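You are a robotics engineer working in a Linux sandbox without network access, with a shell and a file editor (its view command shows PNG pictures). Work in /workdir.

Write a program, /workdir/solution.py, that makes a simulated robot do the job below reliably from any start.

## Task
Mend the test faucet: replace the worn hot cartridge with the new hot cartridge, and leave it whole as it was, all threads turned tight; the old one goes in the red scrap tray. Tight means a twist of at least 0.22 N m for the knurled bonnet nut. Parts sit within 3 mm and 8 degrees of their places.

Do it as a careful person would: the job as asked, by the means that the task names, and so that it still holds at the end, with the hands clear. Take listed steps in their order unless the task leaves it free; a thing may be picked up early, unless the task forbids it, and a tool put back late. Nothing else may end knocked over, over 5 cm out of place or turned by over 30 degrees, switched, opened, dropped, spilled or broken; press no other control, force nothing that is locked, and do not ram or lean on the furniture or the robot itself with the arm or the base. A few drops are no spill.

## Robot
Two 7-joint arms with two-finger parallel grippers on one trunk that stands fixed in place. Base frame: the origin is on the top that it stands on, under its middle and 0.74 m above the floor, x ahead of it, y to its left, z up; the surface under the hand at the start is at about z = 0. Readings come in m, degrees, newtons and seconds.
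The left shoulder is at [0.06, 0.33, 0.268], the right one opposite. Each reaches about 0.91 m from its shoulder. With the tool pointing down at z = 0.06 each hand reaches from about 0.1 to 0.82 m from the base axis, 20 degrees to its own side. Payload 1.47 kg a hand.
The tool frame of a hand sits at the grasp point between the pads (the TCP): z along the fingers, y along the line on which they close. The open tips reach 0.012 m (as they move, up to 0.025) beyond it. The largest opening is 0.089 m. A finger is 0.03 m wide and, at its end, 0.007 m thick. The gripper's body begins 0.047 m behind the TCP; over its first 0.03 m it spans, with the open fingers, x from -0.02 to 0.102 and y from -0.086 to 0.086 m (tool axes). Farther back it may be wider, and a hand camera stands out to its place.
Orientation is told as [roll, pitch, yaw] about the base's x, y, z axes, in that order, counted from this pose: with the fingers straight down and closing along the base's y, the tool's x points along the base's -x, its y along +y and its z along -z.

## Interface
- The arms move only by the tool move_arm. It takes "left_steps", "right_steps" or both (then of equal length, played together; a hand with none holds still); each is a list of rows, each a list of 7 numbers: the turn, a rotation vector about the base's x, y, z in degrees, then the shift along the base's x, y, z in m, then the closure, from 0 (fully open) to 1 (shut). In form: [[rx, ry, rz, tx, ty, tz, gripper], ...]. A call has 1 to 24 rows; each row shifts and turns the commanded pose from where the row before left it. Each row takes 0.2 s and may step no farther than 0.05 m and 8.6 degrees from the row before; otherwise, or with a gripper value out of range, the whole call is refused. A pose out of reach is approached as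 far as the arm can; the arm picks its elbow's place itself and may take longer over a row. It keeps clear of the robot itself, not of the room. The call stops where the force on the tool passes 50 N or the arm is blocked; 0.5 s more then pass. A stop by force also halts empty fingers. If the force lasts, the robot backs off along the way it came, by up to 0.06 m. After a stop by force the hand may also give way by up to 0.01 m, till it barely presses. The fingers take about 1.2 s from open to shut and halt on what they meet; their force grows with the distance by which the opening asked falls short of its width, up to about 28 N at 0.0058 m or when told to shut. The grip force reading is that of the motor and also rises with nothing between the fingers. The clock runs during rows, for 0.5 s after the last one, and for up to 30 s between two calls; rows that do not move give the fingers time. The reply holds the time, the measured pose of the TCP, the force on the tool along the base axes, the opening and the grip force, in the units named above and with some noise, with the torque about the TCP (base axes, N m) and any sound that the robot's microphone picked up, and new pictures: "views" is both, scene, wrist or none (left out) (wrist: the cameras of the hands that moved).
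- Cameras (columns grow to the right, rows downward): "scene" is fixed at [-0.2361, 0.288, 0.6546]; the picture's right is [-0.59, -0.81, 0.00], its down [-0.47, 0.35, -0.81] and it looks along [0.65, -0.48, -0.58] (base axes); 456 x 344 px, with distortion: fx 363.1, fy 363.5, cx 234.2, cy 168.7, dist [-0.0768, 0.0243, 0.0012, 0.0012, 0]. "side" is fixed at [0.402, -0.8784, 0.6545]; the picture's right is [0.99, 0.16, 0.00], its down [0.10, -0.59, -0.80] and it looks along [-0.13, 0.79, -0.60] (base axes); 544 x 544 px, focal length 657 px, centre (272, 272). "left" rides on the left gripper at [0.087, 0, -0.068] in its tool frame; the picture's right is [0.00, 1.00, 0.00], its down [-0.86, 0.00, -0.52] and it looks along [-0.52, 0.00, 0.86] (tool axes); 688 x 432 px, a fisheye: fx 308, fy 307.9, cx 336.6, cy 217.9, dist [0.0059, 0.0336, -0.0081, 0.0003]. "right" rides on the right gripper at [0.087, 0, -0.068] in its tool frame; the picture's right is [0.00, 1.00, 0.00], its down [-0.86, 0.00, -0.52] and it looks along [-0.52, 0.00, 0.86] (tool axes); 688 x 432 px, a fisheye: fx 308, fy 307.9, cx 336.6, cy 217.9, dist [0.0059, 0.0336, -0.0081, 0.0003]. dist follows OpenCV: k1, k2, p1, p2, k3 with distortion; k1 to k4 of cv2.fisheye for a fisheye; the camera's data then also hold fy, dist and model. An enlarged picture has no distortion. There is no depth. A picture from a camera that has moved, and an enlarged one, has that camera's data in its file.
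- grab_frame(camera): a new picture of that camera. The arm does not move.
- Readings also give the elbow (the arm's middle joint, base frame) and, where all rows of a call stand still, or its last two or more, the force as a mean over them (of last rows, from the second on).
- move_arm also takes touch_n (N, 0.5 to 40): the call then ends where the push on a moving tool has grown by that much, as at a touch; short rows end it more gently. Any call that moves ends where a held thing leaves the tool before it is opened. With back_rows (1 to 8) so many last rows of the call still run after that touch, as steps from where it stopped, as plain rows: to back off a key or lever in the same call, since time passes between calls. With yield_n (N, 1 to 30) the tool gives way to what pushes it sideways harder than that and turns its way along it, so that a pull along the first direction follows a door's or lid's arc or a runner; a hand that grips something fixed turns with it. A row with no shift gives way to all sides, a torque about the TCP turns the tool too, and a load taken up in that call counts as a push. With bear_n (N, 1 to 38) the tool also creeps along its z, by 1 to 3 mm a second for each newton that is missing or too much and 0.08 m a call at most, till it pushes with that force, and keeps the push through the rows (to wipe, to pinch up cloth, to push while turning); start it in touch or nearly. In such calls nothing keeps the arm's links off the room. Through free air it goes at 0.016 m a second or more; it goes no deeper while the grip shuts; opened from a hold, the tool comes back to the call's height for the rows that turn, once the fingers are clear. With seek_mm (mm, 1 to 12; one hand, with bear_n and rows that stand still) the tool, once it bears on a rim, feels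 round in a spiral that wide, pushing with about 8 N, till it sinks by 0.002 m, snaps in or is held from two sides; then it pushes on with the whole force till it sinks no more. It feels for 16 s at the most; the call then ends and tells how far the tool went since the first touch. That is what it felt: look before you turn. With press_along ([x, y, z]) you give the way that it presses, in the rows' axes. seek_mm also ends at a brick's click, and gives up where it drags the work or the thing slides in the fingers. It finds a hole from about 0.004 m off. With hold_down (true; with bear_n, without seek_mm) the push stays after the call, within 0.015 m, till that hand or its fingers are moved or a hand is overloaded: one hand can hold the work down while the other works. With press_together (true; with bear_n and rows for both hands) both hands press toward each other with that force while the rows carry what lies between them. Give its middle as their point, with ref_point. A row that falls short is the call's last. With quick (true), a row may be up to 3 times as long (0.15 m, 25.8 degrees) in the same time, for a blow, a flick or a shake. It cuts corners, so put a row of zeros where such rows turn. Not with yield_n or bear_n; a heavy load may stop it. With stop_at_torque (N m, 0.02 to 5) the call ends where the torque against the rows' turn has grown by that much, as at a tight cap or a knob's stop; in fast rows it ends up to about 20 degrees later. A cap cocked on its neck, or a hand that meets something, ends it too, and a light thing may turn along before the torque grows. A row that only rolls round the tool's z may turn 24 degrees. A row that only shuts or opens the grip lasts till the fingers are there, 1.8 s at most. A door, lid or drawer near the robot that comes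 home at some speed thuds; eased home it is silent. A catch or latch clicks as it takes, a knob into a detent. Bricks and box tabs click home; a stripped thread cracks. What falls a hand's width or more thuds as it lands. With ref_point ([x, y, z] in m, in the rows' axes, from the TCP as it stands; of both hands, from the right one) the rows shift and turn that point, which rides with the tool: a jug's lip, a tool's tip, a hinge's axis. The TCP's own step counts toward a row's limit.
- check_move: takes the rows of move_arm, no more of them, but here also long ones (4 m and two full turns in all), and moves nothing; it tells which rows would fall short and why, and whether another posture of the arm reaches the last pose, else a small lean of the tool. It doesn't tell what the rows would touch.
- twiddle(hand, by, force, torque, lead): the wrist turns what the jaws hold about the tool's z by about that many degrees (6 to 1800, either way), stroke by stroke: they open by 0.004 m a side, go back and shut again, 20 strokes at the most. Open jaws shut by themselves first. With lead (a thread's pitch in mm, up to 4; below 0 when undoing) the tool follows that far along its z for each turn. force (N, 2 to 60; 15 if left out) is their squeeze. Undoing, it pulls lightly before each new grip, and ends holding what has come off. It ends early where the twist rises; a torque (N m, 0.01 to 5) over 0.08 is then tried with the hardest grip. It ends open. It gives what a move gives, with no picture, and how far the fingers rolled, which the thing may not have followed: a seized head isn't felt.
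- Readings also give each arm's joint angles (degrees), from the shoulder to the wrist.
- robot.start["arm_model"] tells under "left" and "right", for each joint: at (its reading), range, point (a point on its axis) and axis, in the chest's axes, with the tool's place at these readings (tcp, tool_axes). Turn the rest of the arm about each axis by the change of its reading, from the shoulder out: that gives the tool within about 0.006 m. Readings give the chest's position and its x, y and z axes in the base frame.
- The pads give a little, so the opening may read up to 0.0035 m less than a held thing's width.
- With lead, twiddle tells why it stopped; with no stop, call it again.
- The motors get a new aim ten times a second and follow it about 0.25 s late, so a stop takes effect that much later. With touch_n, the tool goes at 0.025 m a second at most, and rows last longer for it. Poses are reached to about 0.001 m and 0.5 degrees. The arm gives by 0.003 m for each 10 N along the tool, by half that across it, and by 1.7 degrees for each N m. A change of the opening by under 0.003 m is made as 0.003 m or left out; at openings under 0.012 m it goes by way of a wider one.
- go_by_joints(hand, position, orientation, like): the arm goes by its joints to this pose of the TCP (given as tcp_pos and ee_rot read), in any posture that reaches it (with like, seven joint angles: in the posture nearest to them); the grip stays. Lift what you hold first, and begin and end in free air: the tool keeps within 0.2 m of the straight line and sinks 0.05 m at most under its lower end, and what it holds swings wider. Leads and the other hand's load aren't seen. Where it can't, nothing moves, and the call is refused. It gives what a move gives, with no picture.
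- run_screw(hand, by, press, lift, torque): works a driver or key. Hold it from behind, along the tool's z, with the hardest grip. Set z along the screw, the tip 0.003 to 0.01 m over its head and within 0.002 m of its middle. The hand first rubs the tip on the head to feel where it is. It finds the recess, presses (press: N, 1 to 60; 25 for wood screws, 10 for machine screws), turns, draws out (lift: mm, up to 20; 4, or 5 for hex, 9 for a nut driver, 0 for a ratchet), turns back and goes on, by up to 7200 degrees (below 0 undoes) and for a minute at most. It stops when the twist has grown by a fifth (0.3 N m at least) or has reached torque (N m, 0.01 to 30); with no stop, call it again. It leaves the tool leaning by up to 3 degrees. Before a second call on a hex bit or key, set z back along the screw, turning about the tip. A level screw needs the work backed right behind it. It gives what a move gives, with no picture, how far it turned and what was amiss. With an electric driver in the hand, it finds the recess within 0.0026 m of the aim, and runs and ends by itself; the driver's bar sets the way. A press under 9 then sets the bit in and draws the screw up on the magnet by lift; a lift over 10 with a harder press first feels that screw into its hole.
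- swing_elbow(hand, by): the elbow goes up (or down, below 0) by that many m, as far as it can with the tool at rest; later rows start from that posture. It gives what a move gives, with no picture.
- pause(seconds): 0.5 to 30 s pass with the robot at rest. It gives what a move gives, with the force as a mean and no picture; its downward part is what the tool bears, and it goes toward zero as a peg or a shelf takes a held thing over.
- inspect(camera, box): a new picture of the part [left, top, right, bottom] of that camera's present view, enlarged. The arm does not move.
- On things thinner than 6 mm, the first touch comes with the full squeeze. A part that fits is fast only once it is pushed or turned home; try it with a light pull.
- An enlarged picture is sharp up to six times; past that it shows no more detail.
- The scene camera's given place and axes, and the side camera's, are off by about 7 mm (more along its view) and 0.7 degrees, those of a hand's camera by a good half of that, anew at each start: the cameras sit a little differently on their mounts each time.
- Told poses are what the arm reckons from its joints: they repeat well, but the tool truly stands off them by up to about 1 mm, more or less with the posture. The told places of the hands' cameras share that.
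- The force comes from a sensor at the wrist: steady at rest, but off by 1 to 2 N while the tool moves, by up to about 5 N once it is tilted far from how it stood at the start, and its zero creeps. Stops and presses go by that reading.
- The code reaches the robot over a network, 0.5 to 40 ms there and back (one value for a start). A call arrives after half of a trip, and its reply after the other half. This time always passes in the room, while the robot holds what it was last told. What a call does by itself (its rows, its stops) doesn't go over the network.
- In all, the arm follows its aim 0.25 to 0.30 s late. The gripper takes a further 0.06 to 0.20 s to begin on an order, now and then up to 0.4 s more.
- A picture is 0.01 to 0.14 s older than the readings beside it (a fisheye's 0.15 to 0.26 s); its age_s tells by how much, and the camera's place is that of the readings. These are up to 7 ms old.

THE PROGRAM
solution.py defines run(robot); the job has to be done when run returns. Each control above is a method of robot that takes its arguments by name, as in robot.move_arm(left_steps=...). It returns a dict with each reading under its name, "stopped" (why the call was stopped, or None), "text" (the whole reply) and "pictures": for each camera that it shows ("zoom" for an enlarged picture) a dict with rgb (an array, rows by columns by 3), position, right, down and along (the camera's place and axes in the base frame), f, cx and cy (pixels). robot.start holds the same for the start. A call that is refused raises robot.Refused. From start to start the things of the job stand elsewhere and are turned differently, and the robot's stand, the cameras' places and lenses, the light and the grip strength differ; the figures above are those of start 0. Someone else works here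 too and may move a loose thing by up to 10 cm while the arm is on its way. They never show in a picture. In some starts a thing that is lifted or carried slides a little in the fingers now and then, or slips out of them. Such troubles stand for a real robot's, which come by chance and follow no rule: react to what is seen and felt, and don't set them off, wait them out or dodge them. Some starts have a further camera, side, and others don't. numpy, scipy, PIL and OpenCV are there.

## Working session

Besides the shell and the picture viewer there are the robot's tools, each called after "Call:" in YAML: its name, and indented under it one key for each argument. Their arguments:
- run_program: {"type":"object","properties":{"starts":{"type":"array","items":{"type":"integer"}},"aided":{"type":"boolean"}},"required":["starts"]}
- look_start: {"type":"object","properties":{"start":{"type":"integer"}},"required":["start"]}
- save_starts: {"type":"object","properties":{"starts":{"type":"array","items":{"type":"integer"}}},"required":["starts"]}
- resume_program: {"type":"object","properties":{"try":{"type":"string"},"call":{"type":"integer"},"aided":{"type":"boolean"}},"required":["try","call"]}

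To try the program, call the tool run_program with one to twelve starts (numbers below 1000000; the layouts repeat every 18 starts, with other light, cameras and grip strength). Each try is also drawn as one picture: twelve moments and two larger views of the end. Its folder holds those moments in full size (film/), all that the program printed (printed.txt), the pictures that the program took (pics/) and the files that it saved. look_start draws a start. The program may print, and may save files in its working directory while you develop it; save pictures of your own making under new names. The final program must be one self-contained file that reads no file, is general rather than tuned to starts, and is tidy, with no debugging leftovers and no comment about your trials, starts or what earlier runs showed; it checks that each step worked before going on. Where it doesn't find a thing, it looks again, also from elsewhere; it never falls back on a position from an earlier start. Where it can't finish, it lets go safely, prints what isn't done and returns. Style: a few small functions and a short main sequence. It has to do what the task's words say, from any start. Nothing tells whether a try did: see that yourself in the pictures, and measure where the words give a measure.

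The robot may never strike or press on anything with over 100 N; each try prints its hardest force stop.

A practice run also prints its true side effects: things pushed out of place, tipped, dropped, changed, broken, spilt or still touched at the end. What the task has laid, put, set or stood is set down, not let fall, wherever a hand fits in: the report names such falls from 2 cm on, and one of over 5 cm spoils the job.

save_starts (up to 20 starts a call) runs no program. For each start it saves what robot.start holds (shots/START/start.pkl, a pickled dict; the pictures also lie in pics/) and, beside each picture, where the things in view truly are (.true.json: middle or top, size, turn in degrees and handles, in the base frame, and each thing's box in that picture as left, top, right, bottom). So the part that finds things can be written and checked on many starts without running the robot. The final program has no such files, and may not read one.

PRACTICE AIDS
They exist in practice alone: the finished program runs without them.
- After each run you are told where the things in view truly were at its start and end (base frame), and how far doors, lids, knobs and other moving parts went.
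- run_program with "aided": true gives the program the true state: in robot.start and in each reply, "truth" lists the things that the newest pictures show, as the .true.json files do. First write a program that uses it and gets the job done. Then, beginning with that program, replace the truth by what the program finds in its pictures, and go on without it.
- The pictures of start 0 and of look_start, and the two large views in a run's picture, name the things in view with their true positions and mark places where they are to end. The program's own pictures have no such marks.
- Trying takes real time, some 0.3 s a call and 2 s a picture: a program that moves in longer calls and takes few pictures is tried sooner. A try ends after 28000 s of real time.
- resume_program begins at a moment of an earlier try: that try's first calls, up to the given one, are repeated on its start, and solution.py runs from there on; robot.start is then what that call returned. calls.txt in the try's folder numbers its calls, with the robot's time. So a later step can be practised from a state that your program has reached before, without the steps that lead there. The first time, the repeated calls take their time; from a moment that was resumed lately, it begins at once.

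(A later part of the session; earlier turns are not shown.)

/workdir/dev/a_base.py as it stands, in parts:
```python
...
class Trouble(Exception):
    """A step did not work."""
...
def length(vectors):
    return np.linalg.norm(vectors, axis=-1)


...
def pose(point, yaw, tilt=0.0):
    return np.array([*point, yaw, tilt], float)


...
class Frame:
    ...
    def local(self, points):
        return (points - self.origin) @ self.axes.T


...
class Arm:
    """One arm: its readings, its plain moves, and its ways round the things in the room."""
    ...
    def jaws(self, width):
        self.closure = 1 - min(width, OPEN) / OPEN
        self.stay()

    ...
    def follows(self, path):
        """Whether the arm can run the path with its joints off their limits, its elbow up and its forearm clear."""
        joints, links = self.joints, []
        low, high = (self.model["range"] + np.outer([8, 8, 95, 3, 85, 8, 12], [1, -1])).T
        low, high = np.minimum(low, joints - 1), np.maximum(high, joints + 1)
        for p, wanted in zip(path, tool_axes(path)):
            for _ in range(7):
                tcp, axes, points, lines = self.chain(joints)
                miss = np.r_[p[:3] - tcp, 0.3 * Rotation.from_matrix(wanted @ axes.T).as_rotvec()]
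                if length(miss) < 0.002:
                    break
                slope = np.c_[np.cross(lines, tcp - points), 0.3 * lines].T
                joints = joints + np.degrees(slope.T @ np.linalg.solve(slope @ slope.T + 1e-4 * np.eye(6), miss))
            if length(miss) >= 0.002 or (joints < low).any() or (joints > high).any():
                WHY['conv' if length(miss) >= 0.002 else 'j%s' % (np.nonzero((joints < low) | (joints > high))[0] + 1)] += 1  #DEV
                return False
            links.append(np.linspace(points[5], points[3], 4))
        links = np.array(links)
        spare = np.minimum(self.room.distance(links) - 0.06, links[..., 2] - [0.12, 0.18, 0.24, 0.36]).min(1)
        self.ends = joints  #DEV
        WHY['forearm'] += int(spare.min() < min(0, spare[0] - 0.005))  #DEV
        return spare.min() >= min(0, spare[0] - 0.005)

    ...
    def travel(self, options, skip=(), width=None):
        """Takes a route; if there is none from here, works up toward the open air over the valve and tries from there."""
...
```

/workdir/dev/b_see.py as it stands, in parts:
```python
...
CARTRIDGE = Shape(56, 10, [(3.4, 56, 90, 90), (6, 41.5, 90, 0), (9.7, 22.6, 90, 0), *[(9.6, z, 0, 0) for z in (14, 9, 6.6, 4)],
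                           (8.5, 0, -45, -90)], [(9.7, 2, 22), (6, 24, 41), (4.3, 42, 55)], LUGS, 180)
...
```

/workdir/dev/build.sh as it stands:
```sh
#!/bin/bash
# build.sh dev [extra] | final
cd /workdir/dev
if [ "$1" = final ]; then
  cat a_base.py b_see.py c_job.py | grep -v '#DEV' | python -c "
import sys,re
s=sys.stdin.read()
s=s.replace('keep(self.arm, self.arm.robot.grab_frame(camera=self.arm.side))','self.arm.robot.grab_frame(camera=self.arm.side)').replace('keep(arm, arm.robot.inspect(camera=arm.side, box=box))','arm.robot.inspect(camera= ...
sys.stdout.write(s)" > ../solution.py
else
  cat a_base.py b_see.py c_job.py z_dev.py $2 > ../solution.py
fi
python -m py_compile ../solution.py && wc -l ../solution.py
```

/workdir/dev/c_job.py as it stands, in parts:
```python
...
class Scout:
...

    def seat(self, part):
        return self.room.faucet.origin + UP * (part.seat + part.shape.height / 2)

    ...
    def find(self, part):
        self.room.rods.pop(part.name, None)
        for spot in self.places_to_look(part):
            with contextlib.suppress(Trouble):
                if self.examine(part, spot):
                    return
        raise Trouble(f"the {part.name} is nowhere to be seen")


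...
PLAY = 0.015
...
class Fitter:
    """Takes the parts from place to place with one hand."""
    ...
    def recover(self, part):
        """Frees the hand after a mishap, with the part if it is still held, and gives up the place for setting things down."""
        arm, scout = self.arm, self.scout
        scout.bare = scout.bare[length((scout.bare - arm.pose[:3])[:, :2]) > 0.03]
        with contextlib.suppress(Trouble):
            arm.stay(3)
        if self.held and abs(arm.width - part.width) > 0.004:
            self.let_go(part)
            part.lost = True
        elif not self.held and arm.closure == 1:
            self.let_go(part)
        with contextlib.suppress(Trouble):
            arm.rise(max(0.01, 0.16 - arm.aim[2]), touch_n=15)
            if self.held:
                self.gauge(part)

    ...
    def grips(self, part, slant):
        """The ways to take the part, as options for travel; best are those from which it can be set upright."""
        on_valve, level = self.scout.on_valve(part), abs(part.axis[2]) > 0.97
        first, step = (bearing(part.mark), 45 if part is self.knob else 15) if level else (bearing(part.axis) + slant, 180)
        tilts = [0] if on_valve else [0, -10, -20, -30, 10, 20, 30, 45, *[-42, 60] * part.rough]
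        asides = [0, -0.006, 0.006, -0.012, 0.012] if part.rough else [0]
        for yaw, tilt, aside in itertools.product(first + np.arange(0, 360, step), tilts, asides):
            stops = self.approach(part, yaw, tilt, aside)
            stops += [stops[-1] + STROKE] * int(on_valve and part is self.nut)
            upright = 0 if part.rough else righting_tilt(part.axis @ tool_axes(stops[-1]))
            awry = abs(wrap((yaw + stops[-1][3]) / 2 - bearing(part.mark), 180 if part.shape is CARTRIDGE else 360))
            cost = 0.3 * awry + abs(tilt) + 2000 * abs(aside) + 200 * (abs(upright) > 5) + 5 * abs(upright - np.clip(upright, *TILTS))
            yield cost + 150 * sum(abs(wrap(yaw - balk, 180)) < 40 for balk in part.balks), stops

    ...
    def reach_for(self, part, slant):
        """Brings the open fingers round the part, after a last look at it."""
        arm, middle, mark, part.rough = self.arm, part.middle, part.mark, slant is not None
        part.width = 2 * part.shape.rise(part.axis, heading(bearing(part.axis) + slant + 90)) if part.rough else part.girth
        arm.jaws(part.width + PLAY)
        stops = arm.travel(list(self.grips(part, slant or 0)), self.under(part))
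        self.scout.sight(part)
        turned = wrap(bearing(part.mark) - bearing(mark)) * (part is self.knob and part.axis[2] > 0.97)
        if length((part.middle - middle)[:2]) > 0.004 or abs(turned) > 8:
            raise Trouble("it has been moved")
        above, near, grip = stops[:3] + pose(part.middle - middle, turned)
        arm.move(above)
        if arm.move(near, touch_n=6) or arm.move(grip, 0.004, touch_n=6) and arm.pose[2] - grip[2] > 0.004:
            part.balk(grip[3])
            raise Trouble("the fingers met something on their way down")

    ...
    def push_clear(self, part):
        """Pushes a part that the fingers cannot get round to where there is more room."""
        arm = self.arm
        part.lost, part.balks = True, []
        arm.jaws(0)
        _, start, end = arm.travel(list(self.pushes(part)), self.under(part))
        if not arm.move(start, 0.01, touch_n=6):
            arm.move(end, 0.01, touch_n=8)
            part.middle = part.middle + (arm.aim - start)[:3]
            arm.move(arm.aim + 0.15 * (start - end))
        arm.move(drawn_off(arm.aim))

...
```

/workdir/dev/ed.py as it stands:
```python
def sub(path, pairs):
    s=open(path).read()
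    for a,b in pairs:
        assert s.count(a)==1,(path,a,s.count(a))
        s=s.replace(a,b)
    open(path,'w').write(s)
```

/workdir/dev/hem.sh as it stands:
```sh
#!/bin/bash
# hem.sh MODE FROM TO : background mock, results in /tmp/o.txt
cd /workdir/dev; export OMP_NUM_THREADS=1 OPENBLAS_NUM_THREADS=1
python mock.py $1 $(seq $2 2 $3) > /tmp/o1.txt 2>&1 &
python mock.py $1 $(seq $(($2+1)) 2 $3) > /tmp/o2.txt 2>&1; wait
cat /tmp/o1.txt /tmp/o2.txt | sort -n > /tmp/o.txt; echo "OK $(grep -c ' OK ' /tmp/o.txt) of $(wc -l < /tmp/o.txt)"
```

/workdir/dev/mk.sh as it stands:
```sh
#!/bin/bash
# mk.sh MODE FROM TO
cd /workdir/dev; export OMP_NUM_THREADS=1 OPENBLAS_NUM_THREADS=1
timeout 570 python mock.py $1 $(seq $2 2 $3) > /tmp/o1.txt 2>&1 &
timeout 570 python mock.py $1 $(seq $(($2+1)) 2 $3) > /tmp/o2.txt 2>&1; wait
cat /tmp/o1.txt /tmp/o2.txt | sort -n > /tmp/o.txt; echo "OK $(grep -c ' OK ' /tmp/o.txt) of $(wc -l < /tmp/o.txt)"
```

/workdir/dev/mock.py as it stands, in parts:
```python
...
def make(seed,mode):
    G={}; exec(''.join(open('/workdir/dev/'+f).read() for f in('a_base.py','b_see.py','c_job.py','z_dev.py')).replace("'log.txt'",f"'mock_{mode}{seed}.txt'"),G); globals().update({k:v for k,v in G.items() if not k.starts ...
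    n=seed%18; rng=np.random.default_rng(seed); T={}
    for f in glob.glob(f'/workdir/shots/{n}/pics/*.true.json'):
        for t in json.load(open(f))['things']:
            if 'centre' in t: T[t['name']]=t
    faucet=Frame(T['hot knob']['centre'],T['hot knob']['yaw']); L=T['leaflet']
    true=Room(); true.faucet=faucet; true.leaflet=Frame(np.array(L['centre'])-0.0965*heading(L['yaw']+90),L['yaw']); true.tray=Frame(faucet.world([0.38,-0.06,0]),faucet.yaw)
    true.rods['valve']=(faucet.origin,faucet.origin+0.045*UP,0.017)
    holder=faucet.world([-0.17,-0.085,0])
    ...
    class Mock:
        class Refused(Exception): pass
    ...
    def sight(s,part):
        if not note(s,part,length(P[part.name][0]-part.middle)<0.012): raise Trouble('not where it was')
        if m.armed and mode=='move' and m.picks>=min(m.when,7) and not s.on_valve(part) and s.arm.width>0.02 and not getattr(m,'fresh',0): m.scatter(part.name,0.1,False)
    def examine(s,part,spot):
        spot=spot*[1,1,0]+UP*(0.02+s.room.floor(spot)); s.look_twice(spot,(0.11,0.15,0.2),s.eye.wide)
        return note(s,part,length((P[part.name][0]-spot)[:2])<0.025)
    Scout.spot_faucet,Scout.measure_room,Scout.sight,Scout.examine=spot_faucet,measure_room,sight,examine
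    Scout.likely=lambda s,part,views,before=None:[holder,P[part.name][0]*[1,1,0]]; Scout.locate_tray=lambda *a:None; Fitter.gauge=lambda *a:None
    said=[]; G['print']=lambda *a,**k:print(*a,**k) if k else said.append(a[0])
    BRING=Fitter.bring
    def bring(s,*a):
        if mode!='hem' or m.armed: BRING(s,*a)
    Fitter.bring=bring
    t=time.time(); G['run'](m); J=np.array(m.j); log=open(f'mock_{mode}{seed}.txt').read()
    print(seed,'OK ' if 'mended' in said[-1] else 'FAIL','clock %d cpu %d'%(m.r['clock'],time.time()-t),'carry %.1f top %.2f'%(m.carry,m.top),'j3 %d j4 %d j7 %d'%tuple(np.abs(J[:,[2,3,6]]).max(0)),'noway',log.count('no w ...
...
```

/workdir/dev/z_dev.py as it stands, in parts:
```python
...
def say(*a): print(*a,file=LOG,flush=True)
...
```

```bash
cd /workdir/dev; python - <<'E'
from ed import sub
sub('c_job.py',[("45 if part is self.knob else 15)","45 if part is self.knob and not part.rough else 15)"),
("""        asides = [0, -0.006, 0.006, -0.012, 0.012] if part.rough else [0]
""","""        asides = np.array([0, -1, 1, -2, 2]) * (0.01 if part.shape is CARTRIDGE and slant != 90 else 0.006) if part.rough else [0]
"""),
("""        arm.jaws(part.width + PLAY)
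        stops = arm.travel(list(self.grips""","""        arm.jaws(part.width + (0.01 if part.rough else PLAY))
        stops = arm.travel(list(self.grips""")])
sub('mock.py',[("""    said=[]; G['print']=lambda *a,**k:print(*a,**k) if k else said.append(a[0])
""","""    said=[]
    def pr(*a,**k):
        if k: return print(*a,**k)
        said.append(a[0])
        if len(said)>4 and all('clear way' in x for x in said[-5:]): said.append('x'*30); raise Mock.Refused('stuck')
    G['print']=pr
""")])
E
./mk.sh hem 0 215; grep FAIL /tmp/o.txt | cut -d'|' -f1,2 | sed 's/clock.*noway//' | cut -c1-170; grep -o "rough[0-9]*/[-0-9]*\|push\|FALL" /tmp/o.txt | sort | uniq -c | sort -rn | head -40 | tr '\n' ' '
```

```text
OK 167 of 182
7 FAIL  45 | hem worn cartridge at [ 0.16 -0.28] local [ 0.15 -0.11] axis [-1.  -0.1  0. ] 
8 FAIL  24 | hem trim sleeve at [ 0.1  -0.04] local [-0.03 -0.08] axis [-0. -0. -1.] push 
21 FAIL  45 | hem worn cartridge at [ 0.27 -0.16] local [ 0.08 -0.09] axis [-0.4 -0.9  0. ] 
59 FAIL  45 | hem worn cartridge at [ 0.18 -0.32] local [ 0.19 -0.09] axis [-1. -0.  0.] 
76 FAIL  40 | hem bonnet nut at [ 0.25 -0.1 ] local [ 0.11 -0.07] axis [0.4 0.9 0. ] 
78 FAIL  52 | hem new cartridge at [ 0.3  -0.09] local [ 0.1  -0.02] axis [ 0.8 -0.6  0. ] push 
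96 FAIL  52 | hem worn cartridge at [ 0.34 -0.13] local [ 0.15 -0.02] axis [-0.9 -0.4  0. ] push 
136 FAIL  176 | hem worn cartridge at [ 0.27 -0.15] local [ 0.12 -0.08] axis [-1.  0.  0.] push push push push 
151 FAIL  45 | hem worn cartridge at [ 0.16 -0.23] local [ 0.1  -0.11] axis [ 1.  -0.3  0. ] 
156 FAIL  56 | hem worn cartridge at [ 0.21 -0.16] local [ 0.08 -0.08] axis [ 0.3 -1.   0. ] push push 
161 FAIL  52 | hem worn cartridge at [0.34 0.11] local [ 0.15 -0.01] axis [-0.7  0.7  0. ] push 
167 FAIL  45 | hem worn cartridge at [ 0.18 -0.26] local [ 0.13 -0.09] axis [-1.  -0.2  0. ] 
169 FAIL  45 | hem worn cartridge at [ 0.25 -0.25] local [ 0.12 -0.02] axis [-0.3  1.   0. ] 
187 FAIL  14 | hem bonnet nut at [ 0.27 -0.19] local [ 0.06 -0.  ] axis [-0. -0. -1.] bonn@[0.31 0.13]L bonn@[0.36 0.12] 
199 FAIL  45 | hem new cartridge at [ 0.23 -0.17] local [ 0.1  -0.08] axis [ 1.  -0.2  0. ] 
     21 push      12 rough89/0       5 rough89/10       4 rough89/-41       3 rough89/-9       3 rough89/-29       3 rough24/-29       3 rough0/10       3 rough0/0       3 rough0/-29       2 rough89/-30       2 rough54/-20       2 rough24/0       2 rough24/-41       2 rough0/-9       2 rough0/-41       2 rough0/-20       1 rough89/45       1 rough89/-42       1 rough89/-20       1 rough89/-19       1 rough89/-10       1 rough54/10       1 rough54/-9       1 rough54/-29       1 rough54/-19       1 rough25/10       1 rough25/-42       1 rough24/20       1 rough24/10       1 rough24/-20       1 rough0/20       1 rough0/-42       1 rough0/-30       1 rough0/-10 
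```

```bash
cd /tmp; grep -E "^(187|8) " o.txt | cut -c1-330; grep -E "EVENT|TROUBLE|route|no way|STEP" mock_hem187.txt | sed -n '/EVENT/,$p' | tail -32 | cut -c1-200 | head -24; for s in 8 21 76 78 96 161 169 199; do echo "== $s"; grep "no way" mock_hem$s.txt | tail -9 | cut -d'[' -f1-6 | sed 's/\[ *0\.[0-9].*//' | cut -c1-110 | tr '\n' ';' ; echo; done
```

```text
8 FAIL clock 378 cpu 25 carry 4.2 top 0.24 j3 80 j4 176 j7 153 noway 24 | hem trim sleeve at [ 0.1  -0.04] local [-0.03 -0.08] axis [-0. -0. -1.] push | SWWWWW?  stuck. Not done: fit the trim sleeve, fit t
187 FAIL clock 299 cpu 31 carry 3.8 top 0.24 j3 63 j4 174 j7 179 noway 14 | hem bonnet nut at [ 0.27 -0.19] local [ 0.06 -0.  ] axis [-0. -0. -1.] bonn@[0.31 0.13]L bonn@[0.36 0.12] | S  the bonnet nut is nowhere to be seen. Not d
TROUBLE bonnet nut the held thing left the tool
   route 2 top 0.16 plan 0.1s [0.281, -0.115, 0.16, -40.0, 0.0] no. 1 [35.0, -27.0, 9.0, 154.0, 5.0, 53.0, -100.0]
   route 9 top 0.16 plan 0.1s [0.281, -0.115, 0.16, -100.0, 0.0] no. 1 [24.0, -29.0, 20.0, 154.0, 12.0, 54.0, -45.0]
   route 21 top 0.33 plan 0.0s [0.27, -0.13, 0.33, -1.398, 0.0] no. 1 [47.0, -37.0, -2.0, 133.0, -2.0, 84.0, -133.0]
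   route 13 top 0.33 plan 0.0s [0.27, -0.13, 0.33, -91.398, 0.0] no. 1 [24.0, -38.0, 13.0, 133.0, 8.0, 85.0, -54.0]
   route 13 top 0.33 plan 0.0s [0.27, -0.13, 0.33, -181.398, 0.0] no. 1 [0.0, -44.0, 29.0, 132.0, 20.0, 89.0, 22.0]
   route 10 top 0.33 plan 0.0s [0.27, -0.13, 0.33, -251.398, 0.0] no. 1 [25.0, -38.0, 13.0, 133.0, 8.0, 85.0, 106.0]
   route 17 top 0.33 plan 0.1s [0.185, 0.04, 0.13, -220.0, 0.0] no. 1 [35.0, -9.0, 36.0, 142.0, 7.0, 45.0, 106.0]
   route 9 top 0.13 plan 0.1s [0.185, 0.04, 0.13, -160.0, 0.0] no. 1 [75.0, -7.0, -4.0, 142.0, -1.0, 45.0, 52.0]
   route 12 top 0.15 plan 0.1s [0.303, -0.173, 0.153, -160.0, -20.0] no. 1 [60.0, -15.0, -29.0, 142.0, -3.0, 71.0, 15.0]
   route 6 top 0.15 plan 0.1s [0.287, -0.154, 0.153, -120.0, -20.0] no. 1 [38.0, -14.0, 4.0, 143.0, -5.0, 70.0, -15.0]
   route 5 top 0.15 plan 0.1s [0.269, -0.18, 0.059, -105.349, -30.0] no. 1 [39.0, -0.0, 7.0, 149.0, -16.0, 59.0, -17.0]
   route 18 top 0.16 plan 0.9s [0.352, 0.057, 0.15, -60.0, 50.0] no. 4 [49.0, 10.0, -15.0, 128.0, 65.0, 61.0, -130.0]
   route 10 top 0.13 plan 0.1s [0.31, 0.13, 0.13, -60.0, 0.0] no. 1 [76.0, 17.0, -15.0, 113.0, 6.0, 51.0, -62.0]
   route 9 top 0.13 plan 0.1s [0.31, 0.13, 0.13, -120.0, 0.0] no. 1 [83.0, 18.0, -23.0, 113.0, 9.0, 51.0, -5.0]
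   route 11 top 0.13 plan 0.0s [0.301, 0.146, 0.031, -60.0, -30.0] no. 1 [84.0, 43.0, -15.0, 91.0, -13.0, 68.0, -42.0]
   route 19 top 0.11 plan 0.9s [0.297, 0.084, 0.152, -150.0, 50.0] no. 5 [158.0, 35.0, -77.0, 152.0, 49.0, -12.0, 12.0]
   route 13 top 0.13 plan 0.3s [0.36, 0.12, 0.13, -100.0, 0.0] no. 5 [107.0, 34.0, -60.0, 107.0, 34.0, 59.0, -46.0]
   no way {'ranked': 60, 'j[5]': 53, 'j[7]': 397, 'j[5 7]': 148, 'conv': 1, 'j[6]': 1} [   0.3569    0.122     0.13   -105.        5.    ] [  36.3433   51.604    41.5904   66.475   146.9986  -68.1743 
   no way {'ranked': 60, 'j[5 7]': 79, 'j[7]': 400, 'j[5]': 109, 'conv': 3, 'j[6 7]': 1} [   0.3569    0.122     0.13   -105.        5.    ] [  36.3433   51.604    41.5904   66.475   146.9986  -68.174
   no way {'ranked': 56, 'j[7]': 137, 'j[5 7]': 80} [   0.3569    0.122     0.13   -105.        5.    ] [  36.3433   51.604    41.5904   66.475   146.9986  -68.1743 -179.1481]
   no way {'ranked': 60, 'j[5 7]': 79, 'j[7]': 400, 'j[5]': 109, 'conv': 3, 'j[6 7]': 1} [   0.3569    0.122     0.13   -105.        5.    ] [  36.3433   51.604    41.5904   66.475   146.9986  -68.174
   no way {'ranked': 60, 'j[7]': 251, 'j[5 7]': 159} [   0.3569    0.122     0.13   -105.        5.    ] [  36.3433   51.604    41.5904   66.475   146.9986  -68.1743 -179.1481]
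   no way {'ranked': 60, 'j[5 7]': 79, 'j[7]': 400, 'j[5]': 109, 'conv': 3, 'j[6 7]': 1} [   0.3569    0.122     0.13   -105.        5.    ] [  36.3433   51.604    41.5904   66.475   146.9986  -68.174
== 8
   no way {} ;   no way {} ;   no way {} ;   no way {} ;   no way {} ;   no way {} ;   no way {} ;   no way {} ;   no way {} ;
== 21
   no way {} ;   no way {'ranked': 6} ;   no way {'ranked': 6} ;   no way {} ;   no way {'ranked': 4, 'forearm': 8, 'j[7]': 16, 'j[3]': 8} ;   no way {} ;   no way {} ;   no way {'ranked': 10, 'j[4]': 20, 'j[2]': 23, 'j[2 7]': 6, 'j[7]': 31} ;   no way {'ranked': 10, 'j[4]': 12, 'j[7]': 32, 'j[3]': 12, 'j[2]': 8} ;
== 76
   no way {} ;   no way {} ;   no way {} ;   no way {} ;   no way {} ;   no way {} ;   no way {} ;   no way {} ;   no way {} ;
== 78
   no way {} ;   no way {} ;   no way {} ;   no way {} ;   no way {} ;   no way {} ;   no way {} ;   no way {'ranked': 2, 'j[4]': 6, 'j[7]': 8, 'j[3 4]': 3, 'j[3]': 3} ;   no way {'ranked': 2, 'j[3]': 7, 'j[3 4]': 1, 'j[7]': 8} ;
== 96
   no way {} ;   no way {} ;   no way {} ;   no way {} ;   no way {} ;   no way {} ;   no way {} ;   no way {'ranked': 11, 'forearm': 12, 'j[7]': 44, 'j[4]': 32, 'j[3]': 20, 'j[3 4]': 2} ;   no way {'ranked': 11, 'forearm': 8, 'j[7]': 44, 'j[4]': 22, 'j[3]': 12, 'j[3 4]': 2} ;
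== 161
   no way {} ;   no way {} ;   no way {} ;   no way {} ;   no way {} ;   no way {} ;   no way {} ;   no way {'ranked': 8, 'j[4]': 38, 'j[7]': 22} ;   no way {'ranked': 8, 'j[4]': 24, 'j[7]': 24} ;
== 169
   no way {} ;   no way {} ;   no way {} ;   no way {} ;   no way {} ;   no way {} ;   no way {} ;   no way {'ranked': 1, 'j[3]': 5, 'j[7]': 5} ;   no way {'ranked': 1, 'j[3]': 4, 'j[7]': 4} ;
== 199
   no way {} ;   no way {'ranked': 3, 'j[4]': 14, 'j[2 7]': 3, 'j[7]': 5, 'j[2]': 1, 'j[3]': 7} ;   no way {'ranked': 3, 'j[7]': 12, 'j[4]': 8, 'j[3 7]': 1} ;   no way {'ranked': 4, 'j[4]': 8, 'j[2]': 2} ;   no way {} ;   no way {} ;   no way {} ;   no way {} ;   no way {} ;
```

```bash
cd /workdir/dev; cp /tmp/o.txt /tmp/o_before.txt; python - <<'E'
from ed import sub
sub('a_base.py',[("""        low, high = (self.model["range"] + np.outer([8, 8, 95, 3, 85, 8, 12], [1, -1])).T
""","""        low, high = self.model["range"].T + [[8, 8, 95, 3, 85, 107, 12], [-8, -8, -95, -3, -85, -8, -12]]
""")])
E
./hem.sh hem 0 215; grep FAIL /tmp/o.txt | cut -d'|' -f1,2 | sed 's/clock.*noway//' | cut -c1-170
```

```text
Still running in the background as job /tmp/bash_jobs.1000/858784b3f9b7 (pid 6397).
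```

```bash
cat /tmp/bash_jobs.1000/858784b3f9b7/stdout; cd /tmp; awk '{print $6}' o.txt | sort -n | tail -5 | tr '\n' ' '; grep -o "j7 [0-9]*" o.txt | sort | uniq -c | tail -8
```

```text
OK 187 of 204
7 FAIL  45 | hem worn cartridge at [ 0.16 -0.28] local [ 0.15 -0.11] axis [-1.  -0.1  0. ] 
8 FAIL  24 | hem trim sleeve at [ 0.1  -0.04] local [-0.03 -0.08] axis [-0. -0. -1.] push 
21 FAIL  45 | hem worn cartridge at [ 0.27 -0.16] local [ 0.08 -0.09] axis [-0.4 -0.9  0. ] 
59 FAIL  45 | hem worn cartridge at [ 0.18 -0.32] local [ 0.19 -0.09] axis [-1. -0.  0.] 
76 FAIL  40 | hem bonnet nut at [ 0.25 -0.1 ] local [ 0.11 -0.07] axis [0.4 0.9 0. ] 
78 FAIL  52 | hem new cartridge at [ 0.3  -0.09] local [ 0.1  -0.02] axis [ 0.8 -0.6  0. ] push 
96 FAIL  52 | hem worn cartridge at [ 0.34 -0.13] local [ 0.15 -0.02] axis [-0.9 -0.4  0. ] push 
136 FAIL  176 | hem worn cartridge at [ 0.27 -0.15] local [ 0.12 -0.08] axis [-1.  0.  0.] push push push push 
151 FAIL  45 | hem worn cartridge at [ 0.16 -0.23] local [ 0.1  -0.11] axis [ 1.  -0.3  0. ] 
156 FAIL  56 | hem worn cartridge at [ 0.21 -0.16] local [ 0.08 -0.08] axis [ 0.3 -1.   0. ] push push 
161 FAIL  52 | hem worn cartridge at [0.34 0.11] local [ 0.15 -0.01] axis [-0.7  0.7  0. ] push 
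165 FAIL  70 | hem trim sleeve at [ 0.4  -0.04] local [0.08 0.09] axis [0.5 0.8 0. ] push push push push push push 
167 FAIL  45 | hem worn cartridge at [ 0.18 -0.26] local [ 0.13 -0.09] axis [-1.  -0.2  0. ] 
169 FAIL  45 | hem worn cartridge at [ 0.25 -0.25] local [ 0.12 -0.02] axis [-0.3  1.   0. ] 
174 FAIL  45 | hem worn cartridge at [ 0.27 -0.22] local [ 0.17 -0.08] axis [1.  0.2 0. ] 
176 FAIL  2 | hem bonnet nut at [ 0.32 -0.13] local [ 0.08 -0.03] axis [0.4 0.9 0. ] rough89/-30 bonn@[ 0.16 -0.09]L bonn@[ 0.16 -0.09]L bonn@[ 0.16 -0.09]L bonn@[ 0.16 -
199 FAIL  45 | hem new cartridge at [ 0.23 -0.17] local [ 0.1  -0.08] axis [ 1.  -0.2  0. ] 
25 25 25 32 38      12 j7 158
      9 j7 159
      1 j7 160
     14 j7 161
     38 j7 162
     12 j7 165
     12 j7 166
     12 j7 168
```

```bash
cd /workdir/dev; python - <<'E'
from ed import sub
sub('c_job.py',[('''        arm, scout = self.arm, self.scout
        scout.bare = scout.bare[length((scout.bare - arm.pose[:3])[:, :2]) > 0.03]
''','''        arm = self.arm
        self.scout.shun(arm.pose[:3])
'''),
('''    def seat(self, part):
''','''    def shun(self, point):
        """Gives up a place for setting things down."""
        self.bare = self.bare[length((self.bare - point)[:, :2]) > 0.03]

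    def seat(self, part):
'''),
('''"""Frees the hand after a mishap, with the part if it is still held, and gives up the place for setting things down."""''','''"""Frees the hand after a mishap, with the part if it is still held."""'''),
('''        self.room.rods.pop(part.name, None)
        arm.load =''','''        self.room.rods.pop(part.name, None)
        self.scout.shun(part.middle)
        arm.load =''')])
E
cat > x_drop.py <<'E'


DROP={'armed':False}
RNG=None
_bring,_play,_route=Fitter.bring,Arm.play,Arm.route
def bring(self,part,*a):
    global RNG
    RNG=RNG or np.random.default_rng(int(self.scout.robot.start['pictures']['scene']['rgb'].sum()))
    DROP.update(armed=RNG.random()<0.8,f=self)
    _bring(self,part,*a)
def play(self,path,**o):
    f=DROP.get('f')
    if DROP['armed'] and f.held and not o and len(path)>3 and length((path[-1]-path[0])[:2])>0.06:
        moving=[i for i in range(1,len(path)) if length((path[i]-path[0])[:2])>0.015]
        k=int(RNG.choice(moving)); DROP['armed']=False
        _play(self,path[:k+1]); say('EVENT drop',f.held.name,self.room.faucet.local(self.pose[:3]).round(3),self.pose[3:].round())
        self.jaws(0.075); self.jaws(0)
        raise Trouble('test drop')
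    return _play(self,path,**o)
Fitter.bring,Arm.play=bring,play
E
./build.sh dev x_drop.py; export OMP_NUM_THREADS=1; timeout 200 python mock.py hem 176 165| cut -c1-300; ./mk.sh plain 0 17
```

```text
1235 ../solution.py
176 OK  clock 267 cpu 7 carry 2.4 top 0.20 j3 38 j4 169 j7 162 noway 2 | hem bonnet nut at [ 0.32 -0.13] local [ 0.08 -0.03] axis [0.4 0.9 0. ] rough89/-30 bonn@[ 0.16 -0.09]L bonn@[ 0.14 -0.07]L bonn@[ 0.32 -0.25]L bonn@[ 0.57 -0.22] | S 
165 OK  clock 579 cpu 25 carry 5.1 top 0.24 j3 43 j4 171 j7 165 noway 70 | hem trim sleeve at [ 0.4  -0.04] local [0.08 0.09] axis [0.5 0.8 0. ] push push push push push push | S 
OK 17 of 17
```

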